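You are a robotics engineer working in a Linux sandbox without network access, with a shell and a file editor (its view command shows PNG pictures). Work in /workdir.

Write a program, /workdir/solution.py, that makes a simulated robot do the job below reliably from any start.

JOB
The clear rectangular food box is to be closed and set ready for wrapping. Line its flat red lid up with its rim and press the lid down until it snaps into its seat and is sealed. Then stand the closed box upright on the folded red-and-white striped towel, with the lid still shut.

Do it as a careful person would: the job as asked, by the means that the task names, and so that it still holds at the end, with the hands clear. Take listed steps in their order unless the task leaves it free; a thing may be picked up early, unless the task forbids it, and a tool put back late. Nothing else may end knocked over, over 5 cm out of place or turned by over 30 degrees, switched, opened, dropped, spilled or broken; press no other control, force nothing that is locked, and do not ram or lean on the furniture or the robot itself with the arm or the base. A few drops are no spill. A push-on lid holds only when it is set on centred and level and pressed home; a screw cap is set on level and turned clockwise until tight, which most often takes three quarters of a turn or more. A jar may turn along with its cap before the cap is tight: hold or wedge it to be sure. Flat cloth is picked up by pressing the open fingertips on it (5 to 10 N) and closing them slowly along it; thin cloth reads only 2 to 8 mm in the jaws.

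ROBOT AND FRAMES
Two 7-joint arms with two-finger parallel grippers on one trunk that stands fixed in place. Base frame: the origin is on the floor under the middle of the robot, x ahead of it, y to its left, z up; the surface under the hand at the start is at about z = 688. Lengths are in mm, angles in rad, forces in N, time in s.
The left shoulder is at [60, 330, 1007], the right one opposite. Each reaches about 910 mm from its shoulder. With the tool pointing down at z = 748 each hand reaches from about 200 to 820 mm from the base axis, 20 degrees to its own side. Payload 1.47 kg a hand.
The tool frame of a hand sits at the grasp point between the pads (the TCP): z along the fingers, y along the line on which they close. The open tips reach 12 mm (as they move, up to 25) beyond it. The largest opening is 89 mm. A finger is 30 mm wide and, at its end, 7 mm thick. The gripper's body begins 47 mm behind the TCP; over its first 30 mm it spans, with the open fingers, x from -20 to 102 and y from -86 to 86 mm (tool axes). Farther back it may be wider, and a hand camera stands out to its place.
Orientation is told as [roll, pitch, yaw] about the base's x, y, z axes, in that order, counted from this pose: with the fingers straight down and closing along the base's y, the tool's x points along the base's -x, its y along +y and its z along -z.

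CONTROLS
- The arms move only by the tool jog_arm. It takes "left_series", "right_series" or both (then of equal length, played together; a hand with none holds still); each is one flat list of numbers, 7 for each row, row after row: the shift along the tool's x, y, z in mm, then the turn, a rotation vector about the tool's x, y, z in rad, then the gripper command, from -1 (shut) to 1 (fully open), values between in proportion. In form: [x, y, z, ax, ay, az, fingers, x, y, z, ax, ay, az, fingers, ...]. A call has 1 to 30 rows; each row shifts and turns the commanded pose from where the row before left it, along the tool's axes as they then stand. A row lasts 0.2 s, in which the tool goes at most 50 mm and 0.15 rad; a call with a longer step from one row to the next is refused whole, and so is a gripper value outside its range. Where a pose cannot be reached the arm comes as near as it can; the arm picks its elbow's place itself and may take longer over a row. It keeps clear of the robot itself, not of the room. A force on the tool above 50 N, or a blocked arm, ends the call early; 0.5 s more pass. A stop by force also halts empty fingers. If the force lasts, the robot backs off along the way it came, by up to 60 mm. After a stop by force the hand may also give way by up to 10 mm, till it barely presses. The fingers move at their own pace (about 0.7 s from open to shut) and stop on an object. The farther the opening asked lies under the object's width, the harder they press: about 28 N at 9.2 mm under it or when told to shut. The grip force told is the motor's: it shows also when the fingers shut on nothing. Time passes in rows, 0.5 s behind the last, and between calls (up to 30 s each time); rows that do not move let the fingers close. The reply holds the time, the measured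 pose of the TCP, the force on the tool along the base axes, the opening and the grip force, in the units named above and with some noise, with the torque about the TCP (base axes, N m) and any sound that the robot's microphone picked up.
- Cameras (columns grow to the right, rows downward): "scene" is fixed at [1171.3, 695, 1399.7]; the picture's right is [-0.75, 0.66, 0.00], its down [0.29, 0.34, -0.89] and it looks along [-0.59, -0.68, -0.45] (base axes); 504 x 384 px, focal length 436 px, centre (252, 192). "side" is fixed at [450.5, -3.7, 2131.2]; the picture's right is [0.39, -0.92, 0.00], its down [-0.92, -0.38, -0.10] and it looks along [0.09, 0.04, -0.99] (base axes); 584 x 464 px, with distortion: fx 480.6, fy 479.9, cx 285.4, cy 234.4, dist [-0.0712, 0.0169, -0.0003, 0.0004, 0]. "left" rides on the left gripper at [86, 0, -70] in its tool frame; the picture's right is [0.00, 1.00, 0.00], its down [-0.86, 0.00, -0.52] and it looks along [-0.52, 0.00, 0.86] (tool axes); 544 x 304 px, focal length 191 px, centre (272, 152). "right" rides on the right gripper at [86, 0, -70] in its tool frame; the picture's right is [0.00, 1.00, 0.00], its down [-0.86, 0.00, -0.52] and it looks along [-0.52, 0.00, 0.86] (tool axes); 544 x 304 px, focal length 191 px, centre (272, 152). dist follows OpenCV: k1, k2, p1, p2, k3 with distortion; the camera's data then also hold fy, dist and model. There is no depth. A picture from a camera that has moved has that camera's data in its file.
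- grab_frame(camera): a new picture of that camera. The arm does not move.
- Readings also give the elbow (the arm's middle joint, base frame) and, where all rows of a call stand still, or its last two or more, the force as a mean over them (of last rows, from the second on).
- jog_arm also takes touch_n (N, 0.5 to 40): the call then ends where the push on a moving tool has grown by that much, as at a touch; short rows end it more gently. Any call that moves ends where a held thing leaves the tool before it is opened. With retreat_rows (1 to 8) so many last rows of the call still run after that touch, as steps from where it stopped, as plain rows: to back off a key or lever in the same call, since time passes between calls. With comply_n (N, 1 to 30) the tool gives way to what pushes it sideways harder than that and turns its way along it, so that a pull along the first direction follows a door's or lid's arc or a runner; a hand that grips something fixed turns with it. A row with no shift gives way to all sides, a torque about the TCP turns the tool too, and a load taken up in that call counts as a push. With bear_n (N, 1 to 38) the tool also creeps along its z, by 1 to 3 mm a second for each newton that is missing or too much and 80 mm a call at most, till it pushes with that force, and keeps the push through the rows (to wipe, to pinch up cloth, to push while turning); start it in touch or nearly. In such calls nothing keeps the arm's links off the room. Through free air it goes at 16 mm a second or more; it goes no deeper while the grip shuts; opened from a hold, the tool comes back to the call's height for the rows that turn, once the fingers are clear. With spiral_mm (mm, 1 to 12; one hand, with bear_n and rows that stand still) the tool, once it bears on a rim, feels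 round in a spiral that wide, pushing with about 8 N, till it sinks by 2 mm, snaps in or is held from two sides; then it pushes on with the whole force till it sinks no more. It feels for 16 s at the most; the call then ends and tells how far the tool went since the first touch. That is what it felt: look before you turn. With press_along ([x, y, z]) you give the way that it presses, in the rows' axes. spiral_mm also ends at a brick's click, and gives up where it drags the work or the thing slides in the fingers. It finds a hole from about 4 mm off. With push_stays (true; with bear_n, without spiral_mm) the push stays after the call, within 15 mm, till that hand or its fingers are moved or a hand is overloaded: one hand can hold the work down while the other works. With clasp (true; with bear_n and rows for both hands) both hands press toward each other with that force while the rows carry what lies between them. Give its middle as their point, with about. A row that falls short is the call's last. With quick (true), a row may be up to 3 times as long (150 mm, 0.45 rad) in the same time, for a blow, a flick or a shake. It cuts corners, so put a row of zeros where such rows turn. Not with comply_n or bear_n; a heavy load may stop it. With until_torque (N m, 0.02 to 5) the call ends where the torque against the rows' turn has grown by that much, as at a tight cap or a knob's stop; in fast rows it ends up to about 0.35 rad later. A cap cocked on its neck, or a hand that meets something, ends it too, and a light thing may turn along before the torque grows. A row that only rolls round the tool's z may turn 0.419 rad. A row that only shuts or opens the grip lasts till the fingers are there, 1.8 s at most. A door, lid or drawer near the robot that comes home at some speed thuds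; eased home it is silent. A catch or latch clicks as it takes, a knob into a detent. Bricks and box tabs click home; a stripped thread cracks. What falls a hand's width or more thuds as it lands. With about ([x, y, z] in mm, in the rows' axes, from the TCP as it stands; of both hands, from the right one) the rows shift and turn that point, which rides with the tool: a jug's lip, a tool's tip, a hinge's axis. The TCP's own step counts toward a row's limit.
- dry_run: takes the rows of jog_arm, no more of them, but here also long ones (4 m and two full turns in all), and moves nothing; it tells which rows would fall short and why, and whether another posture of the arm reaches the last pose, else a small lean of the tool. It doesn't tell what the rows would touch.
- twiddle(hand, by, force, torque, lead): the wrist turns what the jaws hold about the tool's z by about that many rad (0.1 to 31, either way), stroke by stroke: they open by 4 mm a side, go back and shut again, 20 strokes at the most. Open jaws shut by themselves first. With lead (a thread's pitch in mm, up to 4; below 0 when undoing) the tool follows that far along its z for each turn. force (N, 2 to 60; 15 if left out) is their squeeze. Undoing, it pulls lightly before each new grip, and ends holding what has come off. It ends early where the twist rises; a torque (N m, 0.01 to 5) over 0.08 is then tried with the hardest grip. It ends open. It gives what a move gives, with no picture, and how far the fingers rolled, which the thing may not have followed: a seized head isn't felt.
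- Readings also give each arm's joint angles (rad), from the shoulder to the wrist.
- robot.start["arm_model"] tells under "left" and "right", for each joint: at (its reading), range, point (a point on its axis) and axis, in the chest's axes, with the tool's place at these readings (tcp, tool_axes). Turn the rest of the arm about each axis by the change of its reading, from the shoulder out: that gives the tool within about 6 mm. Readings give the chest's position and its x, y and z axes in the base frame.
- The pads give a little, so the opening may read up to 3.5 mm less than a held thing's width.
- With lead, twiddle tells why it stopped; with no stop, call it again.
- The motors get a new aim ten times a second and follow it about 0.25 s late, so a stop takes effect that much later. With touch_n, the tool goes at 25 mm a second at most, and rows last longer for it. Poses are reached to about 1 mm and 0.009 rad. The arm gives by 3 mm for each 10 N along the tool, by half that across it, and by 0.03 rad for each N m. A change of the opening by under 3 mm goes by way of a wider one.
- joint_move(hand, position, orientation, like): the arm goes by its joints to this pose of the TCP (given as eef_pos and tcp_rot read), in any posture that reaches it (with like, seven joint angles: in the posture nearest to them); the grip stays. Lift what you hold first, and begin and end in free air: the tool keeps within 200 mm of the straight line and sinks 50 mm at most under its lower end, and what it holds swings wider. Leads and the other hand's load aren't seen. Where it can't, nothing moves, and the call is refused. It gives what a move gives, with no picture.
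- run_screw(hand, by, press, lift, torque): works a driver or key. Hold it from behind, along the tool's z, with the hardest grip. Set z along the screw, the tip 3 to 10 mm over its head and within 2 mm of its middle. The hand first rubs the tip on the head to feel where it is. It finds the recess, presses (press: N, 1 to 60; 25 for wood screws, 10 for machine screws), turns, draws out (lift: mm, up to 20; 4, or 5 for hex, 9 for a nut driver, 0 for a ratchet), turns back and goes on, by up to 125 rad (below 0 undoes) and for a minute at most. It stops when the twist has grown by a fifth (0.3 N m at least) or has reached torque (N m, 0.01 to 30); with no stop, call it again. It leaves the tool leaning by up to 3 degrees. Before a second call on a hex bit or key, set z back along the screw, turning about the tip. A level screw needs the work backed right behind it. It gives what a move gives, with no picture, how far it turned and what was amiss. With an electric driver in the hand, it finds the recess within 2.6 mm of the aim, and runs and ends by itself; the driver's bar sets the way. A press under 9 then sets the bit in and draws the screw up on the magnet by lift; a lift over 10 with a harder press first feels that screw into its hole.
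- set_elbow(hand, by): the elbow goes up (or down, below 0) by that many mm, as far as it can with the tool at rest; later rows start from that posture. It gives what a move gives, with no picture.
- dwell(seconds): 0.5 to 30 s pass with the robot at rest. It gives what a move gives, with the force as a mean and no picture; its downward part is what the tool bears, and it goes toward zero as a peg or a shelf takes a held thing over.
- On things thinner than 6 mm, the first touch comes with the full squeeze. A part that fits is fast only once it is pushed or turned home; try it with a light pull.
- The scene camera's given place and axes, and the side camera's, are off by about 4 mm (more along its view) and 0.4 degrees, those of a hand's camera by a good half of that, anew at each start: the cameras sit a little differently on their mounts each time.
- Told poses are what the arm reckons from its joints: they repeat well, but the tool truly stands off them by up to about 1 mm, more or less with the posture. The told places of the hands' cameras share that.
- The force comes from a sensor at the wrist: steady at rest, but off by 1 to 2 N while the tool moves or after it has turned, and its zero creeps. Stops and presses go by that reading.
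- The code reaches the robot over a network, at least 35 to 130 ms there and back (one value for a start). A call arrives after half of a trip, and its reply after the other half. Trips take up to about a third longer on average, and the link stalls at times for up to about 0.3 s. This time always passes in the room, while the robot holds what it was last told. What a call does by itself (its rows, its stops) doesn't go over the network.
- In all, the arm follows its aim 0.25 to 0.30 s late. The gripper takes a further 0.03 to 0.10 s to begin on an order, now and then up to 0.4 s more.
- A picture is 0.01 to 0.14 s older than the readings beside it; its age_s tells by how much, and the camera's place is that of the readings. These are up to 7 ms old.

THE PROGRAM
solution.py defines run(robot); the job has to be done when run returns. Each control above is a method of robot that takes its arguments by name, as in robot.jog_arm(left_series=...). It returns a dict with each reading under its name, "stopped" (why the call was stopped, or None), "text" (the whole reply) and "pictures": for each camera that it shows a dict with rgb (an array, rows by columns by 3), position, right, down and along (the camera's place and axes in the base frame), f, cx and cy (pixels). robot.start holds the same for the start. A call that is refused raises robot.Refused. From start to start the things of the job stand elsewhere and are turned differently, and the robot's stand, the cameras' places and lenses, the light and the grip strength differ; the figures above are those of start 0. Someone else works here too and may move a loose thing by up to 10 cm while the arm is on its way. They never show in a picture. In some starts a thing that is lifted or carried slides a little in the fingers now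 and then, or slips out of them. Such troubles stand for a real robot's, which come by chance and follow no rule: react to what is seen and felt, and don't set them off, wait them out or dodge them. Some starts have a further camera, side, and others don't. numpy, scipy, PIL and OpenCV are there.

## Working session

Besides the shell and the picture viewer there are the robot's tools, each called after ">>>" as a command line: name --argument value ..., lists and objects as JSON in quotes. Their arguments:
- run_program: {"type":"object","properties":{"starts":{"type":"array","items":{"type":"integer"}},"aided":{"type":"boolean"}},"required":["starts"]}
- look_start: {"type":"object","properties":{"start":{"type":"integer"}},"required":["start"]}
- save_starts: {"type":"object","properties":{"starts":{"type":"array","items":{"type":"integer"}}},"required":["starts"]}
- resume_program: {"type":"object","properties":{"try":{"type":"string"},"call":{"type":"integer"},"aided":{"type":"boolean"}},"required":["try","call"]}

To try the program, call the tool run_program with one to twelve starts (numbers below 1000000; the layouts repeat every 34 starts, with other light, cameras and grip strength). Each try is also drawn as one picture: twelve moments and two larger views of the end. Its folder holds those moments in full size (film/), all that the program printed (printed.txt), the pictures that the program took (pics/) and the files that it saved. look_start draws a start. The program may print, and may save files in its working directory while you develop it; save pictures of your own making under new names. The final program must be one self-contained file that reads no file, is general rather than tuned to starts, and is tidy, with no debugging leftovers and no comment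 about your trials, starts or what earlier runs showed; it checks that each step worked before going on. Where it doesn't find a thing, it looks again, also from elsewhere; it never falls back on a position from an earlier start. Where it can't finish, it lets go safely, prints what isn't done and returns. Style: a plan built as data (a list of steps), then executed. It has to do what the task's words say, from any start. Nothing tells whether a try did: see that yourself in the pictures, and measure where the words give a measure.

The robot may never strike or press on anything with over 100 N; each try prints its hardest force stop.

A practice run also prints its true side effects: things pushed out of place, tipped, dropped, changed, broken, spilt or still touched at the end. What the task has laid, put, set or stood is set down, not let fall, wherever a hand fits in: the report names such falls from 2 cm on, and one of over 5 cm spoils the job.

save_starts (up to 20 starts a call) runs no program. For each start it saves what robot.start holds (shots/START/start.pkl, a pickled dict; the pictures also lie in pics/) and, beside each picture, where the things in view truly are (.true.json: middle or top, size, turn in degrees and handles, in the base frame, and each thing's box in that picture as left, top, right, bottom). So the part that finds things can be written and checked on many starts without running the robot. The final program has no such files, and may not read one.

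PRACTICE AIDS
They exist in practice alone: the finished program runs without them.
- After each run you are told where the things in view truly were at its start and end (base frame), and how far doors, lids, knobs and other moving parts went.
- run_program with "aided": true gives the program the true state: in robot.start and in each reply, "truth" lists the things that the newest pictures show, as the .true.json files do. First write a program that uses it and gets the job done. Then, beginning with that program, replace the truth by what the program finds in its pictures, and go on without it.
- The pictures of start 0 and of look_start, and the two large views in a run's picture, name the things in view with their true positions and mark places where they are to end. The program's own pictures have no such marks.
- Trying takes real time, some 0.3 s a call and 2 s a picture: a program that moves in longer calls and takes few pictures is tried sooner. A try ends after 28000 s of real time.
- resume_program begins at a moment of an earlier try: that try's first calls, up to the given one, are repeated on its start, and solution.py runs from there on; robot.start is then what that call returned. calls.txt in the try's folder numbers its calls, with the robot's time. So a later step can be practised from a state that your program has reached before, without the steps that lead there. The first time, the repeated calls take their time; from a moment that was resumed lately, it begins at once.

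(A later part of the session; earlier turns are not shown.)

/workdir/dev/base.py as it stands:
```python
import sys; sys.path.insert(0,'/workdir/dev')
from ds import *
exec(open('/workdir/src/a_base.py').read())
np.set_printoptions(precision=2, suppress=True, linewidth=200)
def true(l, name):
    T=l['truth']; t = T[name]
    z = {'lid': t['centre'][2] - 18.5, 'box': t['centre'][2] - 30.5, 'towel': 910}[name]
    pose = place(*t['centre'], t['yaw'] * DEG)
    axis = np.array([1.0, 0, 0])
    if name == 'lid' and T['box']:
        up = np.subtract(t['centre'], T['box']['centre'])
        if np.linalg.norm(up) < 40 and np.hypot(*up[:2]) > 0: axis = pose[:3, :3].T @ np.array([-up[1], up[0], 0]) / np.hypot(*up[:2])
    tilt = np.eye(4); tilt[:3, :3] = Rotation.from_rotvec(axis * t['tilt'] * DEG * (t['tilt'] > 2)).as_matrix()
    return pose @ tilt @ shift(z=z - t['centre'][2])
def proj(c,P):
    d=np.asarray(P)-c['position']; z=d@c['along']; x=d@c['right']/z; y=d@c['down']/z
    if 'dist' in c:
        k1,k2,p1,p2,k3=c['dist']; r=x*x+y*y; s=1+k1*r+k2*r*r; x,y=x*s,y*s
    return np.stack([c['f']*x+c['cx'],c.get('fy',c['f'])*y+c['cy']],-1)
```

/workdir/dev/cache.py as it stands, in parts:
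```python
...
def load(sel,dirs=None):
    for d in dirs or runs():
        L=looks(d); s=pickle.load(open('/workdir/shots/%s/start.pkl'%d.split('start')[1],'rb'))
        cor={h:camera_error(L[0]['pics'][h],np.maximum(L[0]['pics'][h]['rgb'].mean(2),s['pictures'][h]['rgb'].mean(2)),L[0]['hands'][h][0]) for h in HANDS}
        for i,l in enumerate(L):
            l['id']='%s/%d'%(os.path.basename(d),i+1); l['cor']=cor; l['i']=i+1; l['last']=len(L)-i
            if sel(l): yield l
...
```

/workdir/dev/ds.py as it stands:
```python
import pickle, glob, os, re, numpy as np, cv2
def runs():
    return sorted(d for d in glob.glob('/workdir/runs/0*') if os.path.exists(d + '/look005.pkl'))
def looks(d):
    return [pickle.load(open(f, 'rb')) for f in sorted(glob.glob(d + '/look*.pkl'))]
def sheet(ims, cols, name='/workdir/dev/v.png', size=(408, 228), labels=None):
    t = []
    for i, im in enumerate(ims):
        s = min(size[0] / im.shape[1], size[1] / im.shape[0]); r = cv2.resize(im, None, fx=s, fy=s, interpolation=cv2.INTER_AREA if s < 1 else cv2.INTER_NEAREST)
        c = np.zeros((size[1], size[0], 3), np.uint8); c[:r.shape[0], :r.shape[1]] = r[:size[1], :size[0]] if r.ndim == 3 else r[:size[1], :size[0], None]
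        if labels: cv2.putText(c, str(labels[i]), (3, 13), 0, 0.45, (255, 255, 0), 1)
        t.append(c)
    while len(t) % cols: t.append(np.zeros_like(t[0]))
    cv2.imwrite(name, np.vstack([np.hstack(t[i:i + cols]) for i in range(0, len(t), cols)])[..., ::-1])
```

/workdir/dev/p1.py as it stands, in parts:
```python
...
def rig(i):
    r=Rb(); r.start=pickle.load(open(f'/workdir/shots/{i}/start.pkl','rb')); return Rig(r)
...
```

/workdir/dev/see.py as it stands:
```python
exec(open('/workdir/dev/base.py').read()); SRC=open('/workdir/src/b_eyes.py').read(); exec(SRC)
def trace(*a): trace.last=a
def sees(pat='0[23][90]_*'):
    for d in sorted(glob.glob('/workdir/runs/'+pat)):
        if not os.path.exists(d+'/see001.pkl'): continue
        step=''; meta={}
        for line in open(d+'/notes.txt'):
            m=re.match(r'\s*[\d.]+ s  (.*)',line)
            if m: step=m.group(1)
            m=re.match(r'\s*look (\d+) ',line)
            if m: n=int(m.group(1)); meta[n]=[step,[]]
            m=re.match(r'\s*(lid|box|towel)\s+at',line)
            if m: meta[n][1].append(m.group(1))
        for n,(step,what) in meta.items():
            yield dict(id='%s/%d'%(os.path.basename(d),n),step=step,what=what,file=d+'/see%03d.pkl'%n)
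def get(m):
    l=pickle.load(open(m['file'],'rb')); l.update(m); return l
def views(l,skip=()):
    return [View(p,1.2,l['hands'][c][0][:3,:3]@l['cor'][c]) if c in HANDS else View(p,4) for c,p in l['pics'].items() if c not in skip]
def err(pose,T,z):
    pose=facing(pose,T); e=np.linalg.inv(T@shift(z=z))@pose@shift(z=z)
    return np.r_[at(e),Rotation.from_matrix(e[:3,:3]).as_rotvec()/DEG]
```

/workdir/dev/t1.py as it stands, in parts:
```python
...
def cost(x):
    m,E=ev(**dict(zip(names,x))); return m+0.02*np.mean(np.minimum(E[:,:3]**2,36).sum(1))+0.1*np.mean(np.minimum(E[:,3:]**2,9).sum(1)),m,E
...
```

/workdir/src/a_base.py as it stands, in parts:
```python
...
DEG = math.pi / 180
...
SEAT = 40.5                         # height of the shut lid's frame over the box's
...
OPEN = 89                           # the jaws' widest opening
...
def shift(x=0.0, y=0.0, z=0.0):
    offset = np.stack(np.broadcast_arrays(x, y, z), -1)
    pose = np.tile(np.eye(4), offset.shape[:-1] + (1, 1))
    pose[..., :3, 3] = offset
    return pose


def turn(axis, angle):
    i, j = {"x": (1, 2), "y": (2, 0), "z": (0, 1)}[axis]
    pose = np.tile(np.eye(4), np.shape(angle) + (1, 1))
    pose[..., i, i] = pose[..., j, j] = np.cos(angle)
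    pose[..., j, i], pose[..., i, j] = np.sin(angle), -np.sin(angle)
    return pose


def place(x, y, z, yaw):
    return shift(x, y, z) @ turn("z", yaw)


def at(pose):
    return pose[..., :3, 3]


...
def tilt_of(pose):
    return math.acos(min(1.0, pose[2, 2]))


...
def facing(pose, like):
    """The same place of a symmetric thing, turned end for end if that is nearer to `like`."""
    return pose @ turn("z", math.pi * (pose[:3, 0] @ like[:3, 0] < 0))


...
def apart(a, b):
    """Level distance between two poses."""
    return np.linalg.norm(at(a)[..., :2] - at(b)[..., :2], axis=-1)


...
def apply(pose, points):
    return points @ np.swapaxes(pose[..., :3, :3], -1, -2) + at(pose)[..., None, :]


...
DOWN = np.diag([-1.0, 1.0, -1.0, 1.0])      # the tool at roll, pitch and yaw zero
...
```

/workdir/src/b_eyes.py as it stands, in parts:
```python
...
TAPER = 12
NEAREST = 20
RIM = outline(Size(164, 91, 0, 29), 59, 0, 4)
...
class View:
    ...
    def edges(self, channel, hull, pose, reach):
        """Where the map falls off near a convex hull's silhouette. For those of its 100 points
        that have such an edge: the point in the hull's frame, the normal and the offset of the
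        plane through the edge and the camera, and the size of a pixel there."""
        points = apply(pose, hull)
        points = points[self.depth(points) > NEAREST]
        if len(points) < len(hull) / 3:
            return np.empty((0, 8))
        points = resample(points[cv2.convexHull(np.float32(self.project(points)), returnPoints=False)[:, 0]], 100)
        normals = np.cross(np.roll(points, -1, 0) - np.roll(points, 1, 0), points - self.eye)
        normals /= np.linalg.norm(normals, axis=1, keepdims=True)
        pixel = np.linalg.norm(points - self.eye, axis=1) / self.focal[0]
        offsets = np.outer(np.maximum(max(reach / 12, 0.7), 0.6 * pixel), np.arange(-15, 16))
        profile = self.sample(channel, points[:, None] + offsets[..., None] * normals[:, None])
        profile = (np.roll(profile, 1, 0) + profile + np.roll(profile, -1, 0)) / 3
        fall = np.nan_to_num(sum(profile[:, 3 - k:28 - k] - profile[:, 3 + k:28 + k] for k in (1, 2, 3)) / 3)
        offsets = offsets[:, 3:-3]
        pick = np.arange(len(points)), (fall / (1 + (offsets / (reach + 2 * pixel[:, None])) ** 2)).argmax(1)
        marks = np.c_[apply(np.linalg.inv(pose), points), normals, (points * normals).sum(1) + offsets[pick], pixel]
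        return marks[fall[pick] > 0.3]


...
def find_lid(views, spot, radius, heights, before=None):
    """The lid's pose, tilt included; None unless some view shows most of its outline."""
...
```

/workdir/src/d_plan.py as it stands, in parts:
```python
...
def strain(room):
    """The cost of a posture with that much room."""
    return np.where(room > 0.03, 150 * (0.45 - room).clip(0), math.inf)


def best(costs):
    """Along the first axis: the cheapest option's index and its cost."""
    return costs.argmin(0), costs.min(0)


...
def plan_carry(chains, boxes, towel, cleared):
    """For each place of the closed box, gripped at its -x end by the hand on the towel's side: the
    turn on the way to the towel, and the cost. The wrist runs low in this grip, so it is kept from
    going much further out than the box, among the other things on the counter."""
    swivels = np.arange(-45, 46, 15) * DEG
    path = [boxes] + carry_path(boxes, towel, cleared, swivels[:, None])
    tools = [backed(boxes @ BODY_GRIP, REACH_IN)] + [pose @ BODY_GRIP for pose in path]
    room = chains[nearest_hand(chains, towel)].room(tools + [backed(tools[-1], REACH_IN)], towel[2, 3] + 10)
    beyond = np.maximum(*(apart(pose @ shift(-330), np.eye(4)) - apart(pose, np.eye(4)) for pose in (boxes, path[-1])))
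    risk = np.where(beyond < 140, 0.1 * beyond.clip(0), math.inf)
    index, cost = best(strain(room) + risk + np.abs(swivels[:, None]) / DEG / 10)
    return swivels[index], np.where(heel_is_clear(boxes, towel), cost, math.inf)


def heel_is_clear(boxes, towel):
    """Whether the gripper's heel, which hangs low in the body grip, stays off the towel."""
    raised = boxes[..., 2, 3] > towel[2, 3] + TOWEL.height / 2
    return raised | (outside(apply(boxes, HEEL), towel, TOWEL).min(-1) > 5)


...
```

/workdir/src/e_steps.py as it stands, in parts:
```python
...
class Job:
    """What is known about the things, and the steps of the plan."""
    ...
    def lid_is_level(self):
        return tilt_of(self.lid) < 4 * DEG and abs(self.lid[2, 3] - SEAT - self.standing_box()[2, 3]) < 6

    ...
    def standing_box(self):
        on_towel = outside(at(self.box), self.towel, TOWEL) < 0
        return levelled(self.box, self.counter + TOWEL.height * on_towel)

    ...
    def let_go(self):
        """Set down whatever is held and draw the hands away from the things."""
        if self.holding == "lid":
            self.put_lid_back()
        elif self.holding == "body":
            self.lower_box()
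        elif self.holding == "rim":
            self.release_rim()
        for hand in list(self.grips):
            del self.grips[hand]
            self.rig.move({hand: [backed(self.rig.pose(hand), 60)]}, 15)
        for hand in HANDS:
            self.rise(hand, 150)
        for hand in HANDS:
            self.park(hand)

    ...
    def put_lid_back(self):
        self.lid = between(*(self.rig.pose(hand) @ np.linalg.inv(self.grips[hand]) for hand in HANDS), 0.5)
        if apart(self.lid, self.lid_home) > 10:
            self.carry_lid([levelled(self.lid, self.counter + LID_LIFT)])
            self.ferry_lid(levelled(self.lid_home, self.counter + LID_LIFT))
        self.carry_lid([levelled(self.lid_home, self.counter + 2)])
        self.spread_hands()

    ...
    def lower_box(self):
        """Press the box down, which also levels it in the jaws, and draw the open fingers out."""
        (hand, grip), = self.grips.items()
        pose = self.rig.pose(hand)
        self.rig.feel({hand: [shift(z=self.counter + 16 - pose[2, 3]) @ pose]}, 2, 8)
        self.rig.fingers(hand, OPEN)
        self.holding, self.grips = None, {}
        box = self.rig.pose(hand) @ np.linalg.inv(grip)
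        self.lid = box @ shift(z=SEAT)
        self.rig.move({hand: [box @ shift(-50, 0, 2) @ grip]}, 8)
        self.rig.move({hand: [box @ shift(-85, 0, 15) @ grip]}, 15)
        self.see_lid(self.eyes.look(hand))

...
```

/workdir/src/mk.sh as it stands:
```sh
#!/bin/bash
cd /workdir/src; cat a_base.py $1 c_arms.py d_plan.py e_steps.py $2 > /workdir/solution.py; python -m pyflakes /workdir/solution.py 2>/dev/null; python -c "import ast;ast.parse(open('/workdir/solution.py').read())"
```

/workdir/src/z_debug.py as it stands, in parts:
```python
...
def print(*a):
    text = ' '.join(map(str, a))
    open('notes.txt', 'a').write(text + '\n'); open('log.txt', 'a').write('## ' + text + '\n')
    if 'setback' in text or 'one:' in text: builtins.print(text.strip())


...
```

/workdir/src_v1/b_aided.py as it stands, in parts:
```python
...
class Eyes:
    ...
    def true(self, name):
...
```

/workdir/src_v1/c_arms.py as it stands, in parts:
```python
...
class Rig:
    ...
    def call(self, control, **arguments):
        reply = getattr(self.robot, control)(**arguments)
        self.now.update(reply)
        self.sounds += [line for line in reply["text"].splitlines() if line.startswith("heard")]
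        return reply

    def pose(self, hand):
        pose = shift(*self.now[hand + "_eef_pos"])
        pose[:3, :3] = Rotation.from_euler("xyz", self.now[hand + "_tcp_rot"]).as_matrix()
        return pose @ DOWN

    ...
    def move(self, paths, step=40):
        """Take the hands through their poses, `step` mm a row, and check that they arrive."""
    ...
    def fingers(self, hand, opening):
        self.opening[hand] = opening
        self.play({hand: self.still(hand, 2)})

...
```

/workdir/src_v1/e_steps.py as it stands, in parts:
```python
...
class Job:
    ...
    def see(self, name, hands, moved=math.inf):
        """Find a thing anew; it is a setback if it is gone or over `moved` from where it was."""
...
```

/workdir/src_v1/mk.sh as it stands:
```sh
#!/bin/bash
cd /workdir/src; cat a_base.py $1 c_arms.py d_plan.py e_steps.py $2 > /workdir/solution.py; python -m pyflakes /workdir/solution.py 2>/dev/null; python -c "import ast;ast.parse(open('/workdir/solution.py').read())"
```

```bash
cd /workdir; sed -i 's/(points \* normals).sum(1) + offsets\[pick\], pixel\]/(points * normals).sum(1) + offsets[pick] - BLEED * pixel, pixel]/; s/^NEAREST = 20$/NEAREST = 20\nBLEED = 0.3/' src/b_eyes.py; cd dev; cat > t13.py <<'EOF'
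exec(open('/workdir/dev/see.py').read())
G={}
for m in sees():
    if m['step'].startswith('clear') and 'towel' in m['what']:
        l=get(m); T=true(l,'lid'); out=l['id']
        for skip in (('right','scene','side'),('right',),('right','side')):
            p=find_lid(views(l,skip),at(T),140,(910,959),T); e=err(p,T,18.5); G.setdefault(skip,[]).append(e)
            out+=' | %s %s'%(e[:5].round(1),trace.last[2].round(1))
        print(out)
for k,e in G.items(): print(k,np.sqrt((np.array(e)**2).mean(0)),np.abs(e).max(0))
EOF
python t13.py
```

```text
029_start0/30 | [-0.6  0.3 -0.6 -0.6 -0.3] [0.9] | [-0.6 -0.  -0.7  0.7 -0.1] [0.9 1.  0.5] | [-0.9 -0.1 -0.8  1.2 -0.5] [0.9 1. ]
029_start13/30 | [ 2.3  0.8  1.1 -0.2  0.4] [0.6] | [ 1.8  0.5  1.   1.6 -0.2] [0.7 1.  0.6] | [ 1.7  0.3  1.1  1.6 -0.2] [0.7 1. ]
029_start3/46 | [ 0.2 -0.2 -0.3 -0.3  0.8] [0.9] | [-0.1 -0.3 -0.   0.2 -0.1] [0.9 0.9 0.6] | [ 0.1 -0.2  0.5 -0.3  0.1] [0.9 0.9]
030_start35/38 | [-1.6  0.2 -4.1 -0.1 -0.8] [0.8] | [-0.7  0.1 -3.5 -0.4  0.6] [0.8 0.9 0.7] | [-0.7 -0.  -3.7 -0.7  0.5] [0.8 0.9]
030_start36/30 | [-0.3 -0.3 -0.3 -1.  -0.4] [0.8] | [ 0.1 -0.8  0.   1.7  0.6] [0.8 1.  0.6] | [ 0.4 -0.8  0.1  2.   0.7] [0.8 0.9]
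030_start37/35 | [-0.1  1.  -0.2 -0.   0. ] [0.9] | [ 0.2  1.  -0.1 -0.3 -0.2] [0.9 1.  0.6] | [ 0.3  1.1 -0.2 -1.   0.4] [0.9 1. ]
030_start38/30 | [-0.1  0.4  0.8  0.5  0.8] [0.9] | [-0.8  0.6  0.6 -0.9 -0.1] [0.9 1.  0.5] | [-1.   0.5  0.8 -0.8 -0.1] [0.9 1. ]
030_start39/30 | [-0.7  0.4  1.2  0.3 -1.2] [0.8] | [ 0.5 -0.2  1.1  1.8  0.2] [0.8 1.  0.5] | [ 0.4 -0.   1.1  1.7  0.2] [0.8 1. ]
030_start40/35 | [ 0.3 -1.2 -0.2 -0.   0.2] [0.8] | [ 0.4 -1.5  0.   1.   0.3] [0.8 1.  0.6] | [ 0.  -1.6 -0.1  1.3 -0. ] [0.8 1. ]
030_start41/36 | [-1.2  0.5 -0.3 -0.6 -0.3] [0.9] | [-1.   0.  -0.1  0.8 -0.2] [0.9 1.  0.5] | [-0.8 -0.1 -0.3  1.2  0. ] [0.9 1. ]
030_start42/42 | [-0.5  1.5  1.1 -0.5  0.2] [0.8] | [-0.8  0.6  1.2  1.5  0.1] [0.8 1.  0.4] | [-0.4  0.8  1.4  1.4  0.2] [0.8 1. ]
030_start43/38 | [-0.7 -0.3  0.3 -0.2 -0.8] [0.8] | [-0.4  0.3  0.4 -2.4 -0.5] [0.8 1.  0.5] | [-0.4  0.3  0.4 -2.7 -0.3] [0.8 1. ]
030_start44/30 | [ 0.9 -0.4 -0.9 -0.3 -0.5] [0.9] | [ 1.8 -0.4 -0.5  0.2  0.7] [0.9 1.  0.5] | [ 1.8 -0.4 -0.6  0.3  0.7] [0.9 1. ]
030_start45/35 | [ 0.3  0.   0.4 -0.8  0.5] [0.8] | [ 0.2  0.2  0.7 -1.6  0.1] [0.8 1.  0.5] | [ 0.2  0.2  0.8 -1.7  0.2] [0.8 1. ]
030_start46/30 | [ 0.8 -0.7  1.6  0.5  2.5] [0.8] | [ 0.1 -0.4  0.1  1.5 -0.3] [0.8 1.  0.5] | [ 0.2 -0.3 -0.2  1.6 -0.1] [0.8 1. ]
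('right', 'scene', 'side') [0.92 0.68 1.32 0.48 0.87 0.33] [2.29 1.53 4.12 1.01 2.49 0.6 ]
('right',) [0.83 0.6  1.09 1.29 0.35 0.39] [1.81 1.5  3.51 2.42 0.69 0.76]
('right', 'side') [0.81 0.63 1.18 1.44 0.35 0.33] [1.84 1.65 3.69 2.74 0.69 0.54]
```

```bash
cd /workdir; python - <<'EOF'
def rep(a,b,n=1):
    global s
    assert s.count(a)==n,(a,s.count(a))
    s=s.replace(a,b)
p='/workdir/src/d_plan.py'; s=open(p).read()
rep('''    turn on the way to the towel, and the cost. The wrist runs low in this grip, so it is kept from
    going much further out than the box, among the other things on the counter."""''','''    turn on the way to the towel, and the cost. The wrist runs low in this grip, so it is kept on
    the robot's side of the box, away from the other things further out on the counter."""''')
rep('''    beyond = np.maximum(*(apart(pose @ shift(-330), np.eye(4)) - apart(pose, np.eye(4)) for pose in (boxes, path[-1])))
    risk = np.where(beyond < 140, 0.1 * beyond.clip(0), math.inf)
''','''    first, last = (apart(pose @ shift(-330), np.eye(4)) - apart(pose, np.eye(4)) for pose in (boxes, path[-1]))
    risk = np.where(np.maximum(first, last) < 140, 0.1 * first.clip(0) + 0.3 * (last + 230).clip(0), math.inf)
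''')
open(p,'w').write(s)
p='/workdir/src/e_steps.py'; s=open(p).read()
rep("tilt_of(self.lid) < 4 * DEG and abs(self.lid[2, 3] - SEAT - self.standing_box()[2, 3]) < 6","tilt_of(self.lid) < 5 * DEG and abs(self.lid[2, 3] - SEAT - self.standing_box()[2, 3]) < 7")
rep("box @ shift(-85, 0, 15) @ grip","box @ shift(-58, 0, 45) @ grip")
rep('''        if self.holding == "lid":
            self.put_lid_back()
        elif self.holding == "body":''','''        if self.holding == "lid":
            self.put_lid_back()
        elif self.holding and max(map(self.rig.width, self.grips)) < 1.5:
            self.holding = None
        elif self.holding == "body":''')
open(p,'w').write(s)
EOF
src/mk.sh b_eyes.py z_debug.py; cd dev; python p1.py
```

```text
0 box (733,-213,54°) W (636,-127,-80°) s,n 10 160 clasp [0, 0] [11.] carry [45.] [37.] slide right [ 0. 40. 60.] lean 6 7 t 3.5 3.8
1 box (739,-186,-30°) W (645,-116,-90°) s,n 24 158 clasp [12, 0] [14.] carry [45.] [39.] slide right [-40. -40.  60.] lean 6 7 t 2.6 3.1
2 box (726,-274,162°) W (618,-144,-70°) s,n -15 159 clasp [0, 0] [14.] carry [30.] [32.] slide right [40. 40. 60.] lean 6 7 t 3.6 4.1
3 box (610,409,49°) W (448,349,90°) s,n -1 118 clasp [-8, 12] [28.] carry [15.] [31.] slide left [ -0. -40.  60.] lean 6 7 t 1.9 2.2
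4 box (548,251,28°) W (442,275,90°) s,n -25 112 clasp [-8, 0] [30.] carry [15.] [36.] slide left [ -0. -40.  60.] lean 6 7 t 3.3 3.6
5 box (770,-245,14°) W (619,-146,-80°) s,n -15 161 clasp [0, 0] [9.] carry [30.] [38.] slide right [ 0. 40. 60.] lean 13 7 t 1.9 2.2
6 box (812,-278,50°) W (637,-126,-80°) s,n 11 160 clasp [0, 0] [11.] carry [45.] [42.] slide right [-40.  40.  60.] lean 13 7 t 3.0 3.4
7 box (767,-276,-55°) W (628,-135,-90°) s,n -1 160 clasp [12, 0] [14.] carry [45.] [38.] slide right [-40. -40.  60.] lean 6 7 t 3.0 3.4
8 box (711,-297,-113°) W (640,-190,-80°) s,n -32 157 clasp [12, 0] [13.] carry [30.] [41.] slide right [ -0. -40.  60.] lean 6 7 t 2.9 3.2
9 box (718,-268,21°) W (617,-145,-80°) s,n -16 159 clasp [0, 0] [9.] carry [30.] [38.] slide right [-40.  40.  60.] lean 6 7 t 2.7 3.1
10 box (709,-256,-17°) W (601,-162,-80°) s,n 10 160 clasp [0, -8] [29.] carry [45.] [38.] slide right [ -0. -40.  60.] lean 6 7 t 2.9 3.4
11 box (607,325,145°) W (445,310,90°) s,n 10 115 clasp [-8, 0] [35.] carry [15.] [28.] slide left [ -0. -40.  60.] lean 6 7 t 3.1 3.5
12 box (773,-230,-40°) W (678,-156,-70°) s,n 19 159 clasp [12, 12] [28.] carry [30.] [29.] slide right [ -0. -40.  60.] lean 13 7 t 2.1 2.4
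13 box (624,-224,0°) W (566,-194,-10°) s,n -38 157 clasp [0, 24] [57.] carry [30.] [3.] slide right [ 0. 40. 60.] lean 6 7 t 2.7 3.0
14 box (768,-191,-69°) W (649,-110,-70°) s,n 31 157 clasp [0, 12] [21.] carry [30.] [31.] slide right [ -0. -40.  60.] lean 13 7 t 2.3 2.7
15 box (750,-175,-134°) W (650,-109,-70°) s,n 32 157 clasp [0, 12] [21.] carry [30.] [33.] slide right [ 40. -40.  60.] lean 6 7 t 2.6 3.1
16 box (750,-313,77°) W (616,-146,-70°) s,n -18 159 clasp [0, 0] [11.] carry [30.] [35.] slide right [ 0. 40. 60.] lean 6 7 t 3.6 4.0
17 box (786,-269,-174°) W (634,-129,-80°) s,n 7 160 clasp [0, 0] [10.] carry [45.] [41.] slide right [40. 40. 60.] lean 13 7 t 3.3 3.8
18 box (881,-277,-120°) W (658,-158,-90°) s,n 3 147 clasp [24, 0] [17.] carry [45.] [40.] slide right [ 40. -40.  60.] lean 34 7 t 1.8 2.1
19 box (773,-210,151°) W (657,-128,-90°) s,n -26 175 clasp [12, 0] [10.] carry [45.] [39.] slide right [ 0. 40. 60.] lean 13 7 t 1.8 2.2
```

```bash
cd /workdir; python - <<'EOF'
def rep(a,b,n=1):
    global s
    assert s.count(a)==n,(a,s.count(a))
    s=s.replace(a,b)
p='/workdir/src/d_plan.py'; s=open(p).read()
rep('''The wrist runs low in this grip, so it is kept on
    the robot's side of the box, away from the other things further out on the counter."""''','''The wrist runs low in this grip, so it is kept from
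    going or swinging further out than need be, among the other things on the counter."""''')
rep('''    risk = np.where(np.maximum(first, last) < 140, 0.1 * first.clip(0) + 0.3 * (last + 230).clip(0), math.inf)
''','''    beyond, swung = np.maximum(first, last), last - last[swivels == 0]
    risk = np.where(beyond < 140, 0.1 * beyond.clip(0) + 0.3 * swung.clip(0), math.inf)
''')
open(p,'w').write(s)
EOF
src/mk.sh b_eyes.py z_debug.py; cd dev; python p1.py
```

```text
0 box (733,-213,54°) W (636,-127,-80°) s,n 10 160 clasp [0, 0] [11.] carry [15.] [2.] slide right [ 0. 40. 60.] lean 6 7 t 3.0 3.4
1 box (739,-186,-30°) W (630,-136,-80°) s,n -1 162 clasp [0, 0] [10.] carry [15.] [1.] slide right [-40. -40.  60.] lean 6 7 t 2.5 2.9
2 box (726,-274,162°) W (618,-144,-80°) s,n -15 159 clasp [0, 0] [9.] carry [15.] [1.] slide right [40. 40. 60.] lean 6 7 t 2.9 3.4
3 box (610,409,49°) W (462,352,110°) s,n 2 132 clasp [-8, 24] [35.] carry [0.] [1.] slide left [ -0. -40.  60.] lean 6 7 t 1.7 2.1
4 box (548,251,28°) W (471,268,110°) s,n -32 141 clasp [-8, 12] [38.] carry [0.] [14.] slide left [ -0. -40.  60.] lean 6 7 t 2.6 3.0
5 box (770,-245,14°) W (619,-146,-80°) s,n -15 161 clasp [0, 0] [9.] carry [15.] [1.] slide right [ 0. 40. 60.] lean 13 7 t 2.1 2.4
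6 box (812,-278,50°) W (637,-126,-80°) s,n 11 160 clasp [0, 0] [11.] carry [15.] [2.] slide right [-40.  40.  60.] lean 13 7 t 2.3 2.7
7 box (767,-276,-55°) W (628,-135,-80°) s,n -1 160 clasp [0, 0] [9.] carry [15.] [1.] slide right [-40. -40.  60.] lean 6 7 t 2.6 2.9
8 box (711,-297,-113°) W (640,-190,-80°) s,n -32 157 clasp [12, 0] [13.] carry [15.] [1.] slide right [ -0. -40.  60.] lean 6 7 t 3.6 4.1
9 box (718,-268,21°) W (617,-145,-80°) s,n -16 159 clasp [0, 0] [9.] carry [15.] [1.] slide right [-40.  40.  60.] lean 6 7 t 2.7 3.1
10 box (709,-256,-17°) W (601,-162,-80°) s,n 10 160 clasp [0, -8] [29.] carry [15.] [3.] slide right [ -0. -40.  60.] lean 6 7 t 3.4 3.7
11 box (607,325,145°) W (504,316,110°) s,n 16 174 clasp [-8, 24] [45.] carry [0.] [6.] slide left [ 0. 40. 60.] lean 6 7 t 3.1 3.5
12 box (773,-230,-40°) W (651,-166,-90°) s,n -7 147 clasp [24, 0] [17.] carry [45.] [4.] slide right [ -0. -40.  60.] lean 13 7 t 2.0 2.4
13 box (624,-224,0°) W (585,-178,-80°) s,n -13 159 clasp [0, -8] [29.] carry [15.] [1.] slide right [ 0. 40. 60.] lean 6 7 t 2.8 3.1
14 box (768,-191,-69°) W (649,-110,-90°) s,n 31 157 clasp [12, 0] [14.] carry [30.] [6.] slide right [ -0. -40.  60.] lean 13 7 t 2.2 2.5
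15 box (750,-175,-134°) W (650,-109,-90°) s,n 32 157 clasp [12, 0] [14.] carry [30.] [6.] slide right [ 40. -40.  60.] lean 6 7 t 2.1 2.5
16 box (750,-313,77°) W (616,-146,-80°) s,n -18 159 clasp [0, 0] [9.] carry [15.] [1.] slide right [ 0. 40. 60.] lean 6 7 t 2.8 3.1
17 box (786,-269,-174°) W (634,-129,-80°) s,n 7 160 clasp [0, 0] [10.] carry [15.] [2.] slide right [40. 40. 60.] lean 13 7 t 2.4 2.8
18 box (881,-277,-120°) W (658,-158,-90°) s,n 3 147 clasp [24, 0] [17.] carry [30.] [3.] slide right [ 40. -40.  60.] lean 34 7 t 1.7 2.1
19 box (773,-210,151°) W (664,-100,-70°) s,n -1 160 clasp [12, 12] [18.] carry [15.] [1.] slide right [ 0. 40. 60.] lean 13 7 t 1.7 2.1
```

```bash
cd /workdir; python - <<'EOF'
def rep(a,b,n=1):
    global s
    assert s.count(a)==n,(a,s.count(a))
    s=s.replace(a,b)
p='/workdir/src/d_plan.py'; s=open(p).read()
i=s.index("    beyond, swung = "); j=s.index("def heel_is_clear")
s=s[:i]+'''    beyond, swung = np.maximum(first, last), last - last[swivels == 0]
    costs = strain(room) + np.where(beyond < 140, 0.1 * beyond.clip(0), math.inf) + np.abs(swivels[:, None]) / DEG / 10
    return swivels[(costs + 0.3 * swung.clip(0)).argmin(0)], np.where(heel_is_clear(boxes, towel), costs.min(0), math.inf)


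'''+s[j:]
open(p,'w').write(s)
EOF
src/mk.sh b_eyes.py z_debug.py; cd dev; python p1.py | awk 'NR==1||NR==4||NR==5||NR==12||NR==14'
```

```text
0 box (733,-213,54°) W (636,-127,-80°) s,n 10 160 clasp [0, 0] [11.] carry [15.] [2.] slide right [ 0. 40. 60.] lean 6 7 t 2.8 3.1
3 box (610,409,49°) W (448,349,90°) s,n -1 118 clasp [-8, 12] [28.] carry [15.] [3.] slide left [ -0. -40.  60.] lean 6 7 t 1.7 2.0
4 box (548,251,28°) W (442,275,90°) s,n -25 112 clasp [-8, 0] [30.] carry [15.] [3.] slide left [ -0. -40.  60.] lean 6 7 t 2.9 3.3
11 box (607,325,145°) W (459,312,80°) s,n 12 129 clasp [-8, 0] [31.] carry [15.] [4.] slide left [ -0. -40.  60.] lean 6 7 t 3.2 3.6
13 box (624,-224,0°) W (585,-178,-80°) s,n -13 159 clasp [0, -8] [29.] carry [15.] [1.] slide right [ 0. 40. 60.] lean 6 7 t 3.8 4.4
```

```bash
cd /workdir/dev; cat > clear.py <<'EOF'
exec(open('/workdir/dev/base.py').read())
import ast
from scipy.spatial.transform import Slerp
def hand_points(w):
    half=50+36*w/89
    P=[[x,s*y,z] for x in(-15,0,15) for s in(-1,1) for y,z in((w/2,18),(w/2+8,18),(w/2+12,-10),(w/2+25,-30),(half,-47),(half,-77),(half*.6,-77))]
    P+=[[x,y,z] for x in(-20,40,75,102) for y in(-20,20) for z in(-47,-77)]
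    P+=[[45*math.cos(a),50*math.sin(a),z] for a in np.arange(0,6.28,.5) for z in(-85,-110,-140,-170,-200,-240)]
    return np.array(P,float)
def gaps(T,w,L):
    P=apply(T,hand_points(w)); out=[]
    for c,r,top in ((at(L@shift(215,-255)),40,1002),(at(L@shift(325,-258)),55,1020)):
        d=np.hypot(*(P[:,:2]-c[:2]).T)-r; h=P[:,2]-top
        out.append(np.where((d>0)&(h>0),np.hypot(d,h),np.maximum(d,h)).min())
    return min(out)
if __name__=='__main__':
  for d in sorted(glob.glob('/workdir/runs/'+sys.argv[1])):
    n=int(d.split('start')[1]); L=None; last={}; best={}
    for line in open(d+'/log.txt'):
        m=re.match(r'##\s+lid\s+at \[(.*?)\] yaw (\S+)',line)
        if m and L is None:
            x,y,z=map(float,m.group(1).split()); L=facing(place(x,y,910,float(m.group(2))*DEG),turn('z',1.2))
        m=re.match(r'(\d+) t=\S+ (\S+) (\S+)',line)
        if m: call=m.group(1)+' '+m.group(3)
        m=re.match(r'\s+(left|right)\s+p (\[.*?\]) r (\[.*?\]) .* w (\S+)',line)
        if m and L is not None:
            h=m.group(1); p=np.array(ast.literal_eval(m.group(2))); R=Rotation.from_euler('xyz',ast.literal_eval(m.group(3)),degrees=True); w=float(m.group(4))
            if h in last:
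                S=Slerp([0,1],Rotation.concatenate([last[h][1],R]))
                for s in np.linspace(0,1,8):
                    T=shift(*(last[h][0]*(1-s)+p*s)); T[:3,:3]=S(s).as_matrix(); g=gaps(T@DOWN,w,L); k=call.split()[1].split('>')[0]
                    if g<best.get(k,(999,))[0]: best[k]=(g,call)
            last[h]=(p,R)
    print(os.path.basename(d),[(round(g),c) for g,c in sorted(best.values())[:3]])
EOF
python clear.py '0[23][90]_start*' 2>&1 | grep -v "^020"
```

```text
Traceback (most recent call last):
  File "/workdir/dev/clear.py", line 19, in <module>
    for line in open(d+'/log.txt'):
                ~~~~^^^^^^^^^^^^^^
FileNotFoundError: [Errno 2] No such file or directory: '/workdir/runs/020_start1/log.txt'
```

```bash
cd /workdir/dev; python clear.py '029_start*'; python clear.py '030_start*'
```

```text
029_start0 [(63, '13 slide_box>pinch_rim>feel'), (97, '43 seat_lid>carry_lid>hold_lid>clasp'), (105, '56 press_lid>touch_lid>feel')]
029_start13 [(76, '15 slide_box>pinch_rim>fingers'), (96, '20 inspect_box>inspect>travel>move'), (112, '42 seat_lid>carry_lid>hold_lid>clasp')]
029_start3 [(61, '180 stand_box>lower_box>fingers'), (70, '126 seat_lid>spread_hands>move'), (82, '80 put_lid_back>carry_lid>hold_lid>clasp')]
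030_start35 [(51, '112 take_box>feel'), (55, '116 stand_box>move'), (76, '83 seat_lid>carry_lid>hold_lid>clasp')]
030_start36 [(109, '42 seat_lid>carry_lid>hold_lid>clasp'), (127, '56 press_lid'), (128, '29 lift_lid>clasp_lid>feel')]
030_start37 [(47, '62 seat_lid>spread_hands>move'), (63, '117 stand_box>lower_box>fingers'), (66, '69 press_lid>touch_lid>travel>move')]
030_start38 [(28, '99 stand_box>lower_box>move'), (29, '102 finish>let_go>rise>move'), (64, '44 seat_lid>spread_hands>move')]
030_start39 [(67, '16 slide_box>move'), (112, '42 seat_lid>carry_lid>hold_lid>clasp'), (126, '29 lift_lid>clasp_lid>feel')]
030_start40 [(78, '30 slide_box>pinch_rim>feel'), (89, '58 seat_lid>carry_lid>hold_lid>clasp'), (92, '72 press_lid')]
030_start41 [(116, '62 seat_lid>carry_lid>hold_lid>clasp'), (124, '49 lift_lid>clasp_lid>feel'), (137, '77 press_lid')]
030_start42 [(140, '58 press_lid'), (141, '29 lift_lid>clasp_lid>feel'), (144, '43 seat_lid>carry_lid>hold_lid>clasp')]
030_start43 [(100, '113 take_box>feel'), (104, '117 stand_box>move'), (111, '84 seat_lid>carry_lid>hold_lid>clasp')]
030_start44 [(98, '42 seat_lid>carry_lid>hold_lid>clasp'), (105, '56 press_lid'), (124, '71 take_box>feel')]
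030_start45 [(-21, '115 stand_box>lower_box>move'), (-19, '117 finish>let_go>rise>move'), (33, '58 seat_lid>spread_hands>move')]
030_start46 [(122, '13 slide_box>pinch_rim>feel'), (127, '55 press_lid>touch_lid>feel'), (128, '71 take_box>feel')]
```

```bash
cd /workdir; cat > src/z_fault.py <<'EOF'

_hold = Job.check_hold
def _drop(self):
    self.nhold = getattr(self, 'nhold', 0) + 1
    if self.nhold == 4:
        hand, = self.grips
        gap = [125, 95, 65, 40][int(self.rig.robot.start['left_eef_pos'][0] * 10) % 4]
        way = (at(self.towel) - at(self.box)) * [1, 1, 0]; d = np.linalg.norm(way)
        self.rig.move({hand: [shift(*way / d * (d - gap)) @ self.rig.pose(hand)]}, 30)
        print('setback injected: drop at', gap)
        self.rig.fingers(hand, OPEN)
        self.rig.move({hand: [shift(*self.box[:3, 0] * -60) @ self.rig.pose(hand)]}, 30)
        self.rig.fingers(hand, 0)
    return _hold(self)
Job.check_hold = _drop
EOF
src/mk.sh b_eyes.py "z_debug.py z_fault.py"; python - <<'EOF'
import pickle
for i in range(20):
    print(i,[125, 95, 65, 40][int(pickle.load(open(f'/workdir/shots/{i}/start.pkl','rb'))['left_eef_pos'][0]*10)%4],end='; ')
EOF
```

```text
0 125; 1 125; 2 125; 3 65; 4 65; 5 65; 6 95; 7 125; 8 65; 9 40; 10 125; 11 125; 12 65; 13 95; 14 40; 15 65; 16 125; 17 95; 18 65; 19 125; 
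```

>>> run_program --starts '[1,11,6,4,5,9]' --aided true

```text
start 1: the program ran to its end; ended at 256 s after 177 calls; force stops 0; side effects: none; picture: runs/031_start1/film.png
truly, at the start (base frame, mm): food box middle [739.0, -186.0, 940.0], turned -30.0 degrees; folded tea towel middle [755.0, 133.0, 918.0], turned 100.0 degrees; lid middle [516.0, -21.0, 928.0], turned -135.0 degrees
truly, at the end (base frame, mm): food box middle [756.0, 136.0, 957.0], turned -76.0 degrees; folded tea towel middle [755.0, 133.0, 918.0], turned 99.0 degrees
truly, parts that move: wide unit top drawer slides from 0 (shut) to 420 (open) mm: 0 at the start, 0 to 0 on the way, 0 at the end
setback: the box is 70 mm from where it was
setback injected: drop at 125
setback: the box is not in the jaws
Done: the closed box stands on the towel.

start 11: the program ran to its end; ended at 160 s after 116 calls; force stops 0; side effects: none; picture: runs/031_start11/film.png
truly, at the start (base frame, mm): food box middle [607.0, 325.0, 940.0], turned 145.0 degrees; folded tea towel middle [378.0, 633.0, 918.0], turned 109.0 degrees; tumbler middle [585.0, 515.0, 956.0], turned -90.0 degrees; lid middle [330.0, 300.0, 928.0], turned -90.0 degrees; mug middle [588.0, 625.0, 965.0], turned -150.0 degrees; measuring jug middle [625.0, 785.0, 982.0], turned -130.0 degrees; cereal bowl middle [740.0, 610.0, 944.0], turned -90.0 degrees
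truly, at the end (base frame, mm): food box middle [379.0, 634.0, 957.0], turned 94.0 degrees; folded tea towel middle [378.0, 633.0, 918.0], turned 110.0 degrees; spray boost button middle [702.0, -446.0, 1164.0], slid to -0.0 (shut 0.0, open 2.0); spray head middle [720.0, -447.0, 1159.0], slid to -0.0 (shut 0.0, open 70.0); lid middle [379.0, 634.0, 985.0], turned -86.0 degrees; tumbler middle [585.0, 515.0, 956.0], turned -90.0 degrees
truly, parts that move: spray boost button slides from 0 (shut) to 2 (open) mm: -0 at the start, -0 to -0 on the way, -0 at the end; spray head slides from 0 (shut) to 70 (open) mm: -0 at the start, -0 to -0 on the way, -0 at the end; wide unit top drawer slides from 0 (shut) to 420 (open) mm: 0 at the start, 0 to 0 on the way, 0 at the end; dial turns from 0 (shut) to 355 (open) degrees: 0 at the start, 0 to 0 on the way, 0 at the end; kettle switch turns from 0 (shut) to 14 (open) degrees: 0 at the start, 0 to 0 on the way, 0 at the end
setback injected: drop at 125
Done: the closed box stands on the towel.

start 6: the program ran to its end; ended at 170 s after 117 calls; force stops 0; side effects: none; picture: runs/031_start6/film.png
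truly, at the start (base frame, mm): food box middle [812.0, -278.0, 940.0], turned 50.0 degrees; folded tea towel middle [763.0, 180.0, 918.0], turned -58.0 degrees; lid middle [516.0, -21.0, 928.0], turned -135.0 degrees
truly, at the end (base frame, mm): food box middle [767.0, 178.0, 957.0], turned 119.0 degrees; folded tea towel middle [763.0, 180.0, 918.0], turned -58.0 degrees
truly, parts that move: wide unit top drawer slides from 0 (shut) to 420 (open) mm: 0 at the start, 0 to 0 on the way, 0 at the end; dial turns from 0 (shut) to 355 (open) degrees: 0 at the start, 0 to 0 on the way, 0 at the end
setback injected: drop at 95
Done: the closed box stands on the towel.

start 4: the program ran to its end; ended at 296 s after 221 calls; force stops 0; side effects: none; picture: runs/031_start4/film.png
truly, at the start (base frame, mm): food box middle [548.0, 251.0, 940.0], turned 28.0 degrees; folded tea towel middle [365.0, 595.0, 918.0], turned 153.0 degrees; tumbler middle [585.0, 515.0, 956.0], turned -90.0 degrees; mug middle [588.0, 625.0, 965.0], turned -150.0 degrees; lid middle [330.0, 300.0, 928.0], turned -90.0 degrees; measuring jug middle [625.0, 785.0, 982.0], turned -130.0 degrees; cereal bowl middle [740.0, 610.0, 944.0], turned -90.0 degrees
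truly, at the end (base frame, mm): food box middle [365.0, 592.0, 957.0], turned 107.0 degrees; folded tea towel middle [365.0, 595.0, 918.0], turned 154.0 degrees; spray boost button middle [702.0, -446.0, 1164.0], slid to -0.0 (shut 0.0, open 2.0); spray head middle [720.0, -447.0, 1159.0], slid to -0.0 (shut 0.0, open 70.0); lid middle [365.0, 592.0, 986.0], turned -73.0 degrees; tumbler middle [585.0, 515.0, 956.0], turned -90.0 degrees
truly, parts that move: spray boost button slides from 0 (shut) to 2 (open) mm: -0 at the start, -0 to -0 on the way, -0 at the end; spray head slides from 0 (shut) to 70 (open) mm: -0 at the start, -0 to -0 on the way, -0 at the end; wide unit top drawer slides from 0 (shut) to 420 (open) mm: 0 at the start, 0 to 0 on the way, 0 at the end; dial turns from 0 (shut) to 355 (open) degrees: 0 at the start, 0 to 0 on the way, 0 at the end; kettle switch turns from 0 (shut) to 14 (open) degrees: 0 at the start, 0 to 0 on the way, 0 at the end
setback injected: drop at 65
setback: the box is not in the jaws
setback: the lid is not to be seen
Done: the closed box stands on the towel.

start 5: the program ran to its end; ended at 210 s after 162 calls; force stops 0; side effects: none; picture: runs/031_start5/film.png
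truly, at the start (base frame, mm): food box middle [770.0, -245.0, 940.0], turned 14.0 degrees; folded tea towel middle [713.0, 89.0, 918.0], turned 52.0 degrees; spray boost button middle [252.0, -812.0, 1164.0], slid to -0.0 (shut 0.0, open 2.0); spray head middle [264.0, -825.0, 1159.0], slid to -0.0 (shut 0.0, open 70.0); tap spout middle [357.0, -920.0, 1256.0], turned to -0.0 degrees (shut 0.0, open 75.0); lid middle [516.0, -21.0, 928.0], turned -135.0 degrees; soap pump middle [693.0, -762.0, 1092.0], slid to -0.0 (shut 0.0, open 13.0); tap lever middle [361.0, -1034.0, 1049.0], turned to 0.0 degrees (shut 0.0, open 32.0); steel pot middle [278.0, -659.0, 764.0], turned -135.0 degrees; mug middle [410.0, -645.0, 772.0], turned -94.0 degrees; tap temperature knob middle [366.0, -1029.0, 991.0], turned to -0.0 degrees (shut -45.0, open 45.0)
truly, at the end (base frame, mm): food box middle [718.0, 89.0, 957.0], turned 98.0 degrees; folded tea towel middle [713.0, 89.0, 918.0], turned 52.0 degrees
truly, parts that move: spray boost button slides from 0 (shut) to 2 (open) mm: -0 at the start, -0 to -0 on the way, -0 at the end; spray head slides from 0 (shut) to 70 (open) mm: -0 at the start, -0 to -0 on the way, -0 at the end; tap spout turns from 0 (shut) to 75 (open) degrees: -0 at the start, -0 to -0 on the way, -0 at the end; soap pump slides from 0 (shut) to 13 (open) mm: -0 at the start, -0 to -0 on the way, -0 at the end; tap lever turns from 0 (shut) to 32 (open) degrees: 0 at the start, 0 to 0 on the way, 0 at the end; tap temperature knob turns from -45 (shut) to 45 (open) degrees: -0 at the start, -0 to -0 on the way, -0 at the end; wide unit top drawer slides from 0 (shut) to 420 (open) mm: 0 at the start, 0 to 0 on the way, 0 at the end
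setback injected: drop at 65
setback: the box has slipped too far in the jaws
Done: the closed box stands on the towel.

start 9: the program ran to its end; ended at 241 s after 162 calls; force stops 0; side effects: none; picture: runs/031_start9/film.png
truly, at the start (base frame, mm): food box middle [718.0, -268.0, 940.0], turned 21.0 degrees; folded tea towel middle [725.0, 91.0, 918.0], turned -69.0 degrees; spray head middle [264.0, -825.0, 1159.0], slid to -0.0 (shut 0.0, open 70.0); tap spout middle [357.0, -920.0, 1256.0], turned to -0.0 degrees (shut 0.0, open 75.0); lid middle [516.0, -21.0, 928.0], turned -135.0 degrees; steel pot middle [278.0, -659.0, 764.0], turned -135.0 degrees; mug middle [410.0, -645.0, 772.0], turned -94.0 degrees; tap lever middle [361.0, -1034.0, 1049.0], turned to 0.0 degrees (shut 0.0, open 32.0); soap pump middle [693.0, -762.0, 1092.0], slid to -0.0 (shut 0.0, open 13.0); tap temperature knob middle [366.0, -1029.0, 991.0], turned to -0.0 degrees (shut -45.0, open 45.0); mug middle [492.0, -700.0, 772.0], turned -37.0 degrees; wooden cup middle [355.0, -553.0, 751.0], turned -115.0 degrees; mug middle [425.0, -497.0, 772.0], turned -16.0 degrees; tall cut glass middle [531.0, -616.0, 785.0], turned -123.0 degrees
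truly, at the end (base frame, mm): food box middle [725.0, 95.0, 957.0], turned 118.0 degrees; folded tea towel middle [725.0, 91.0, 918.0], turned -69.0 degrees
truly, parts that move: spray head slides from 0 (shut) to 70 (open) mm: -0 at the start, -0 to -0 on the way, -0 at the end; tap spout turns from 0 (shut) to 75 (open) degrees: -0 at the start, -0 to -0 on the way, -0 at the end; tap lever turns from 0 (shut) to 32 (open) degrees: 0 at the start, 0 to 0 on the way, 0 at the end; soap pump slides from 0 (shut) to 13 (open) mm: -0 at the start, -0 to -0 on the way, -0 at the end; tap temperature knob turns from -45 (shut) to 45 (open) degrees: -0 at the start, -0 to -0 on the way, -0 at the end; wide unit top drawer slides from 0 (shut) to 420 (open) mm: 0 at the start, 0 to 0 on the way, 0 at the end
setback: the box is 99 mm from where it was
setback injected: drop at 40
Done: the closed box stands on the towel.
```

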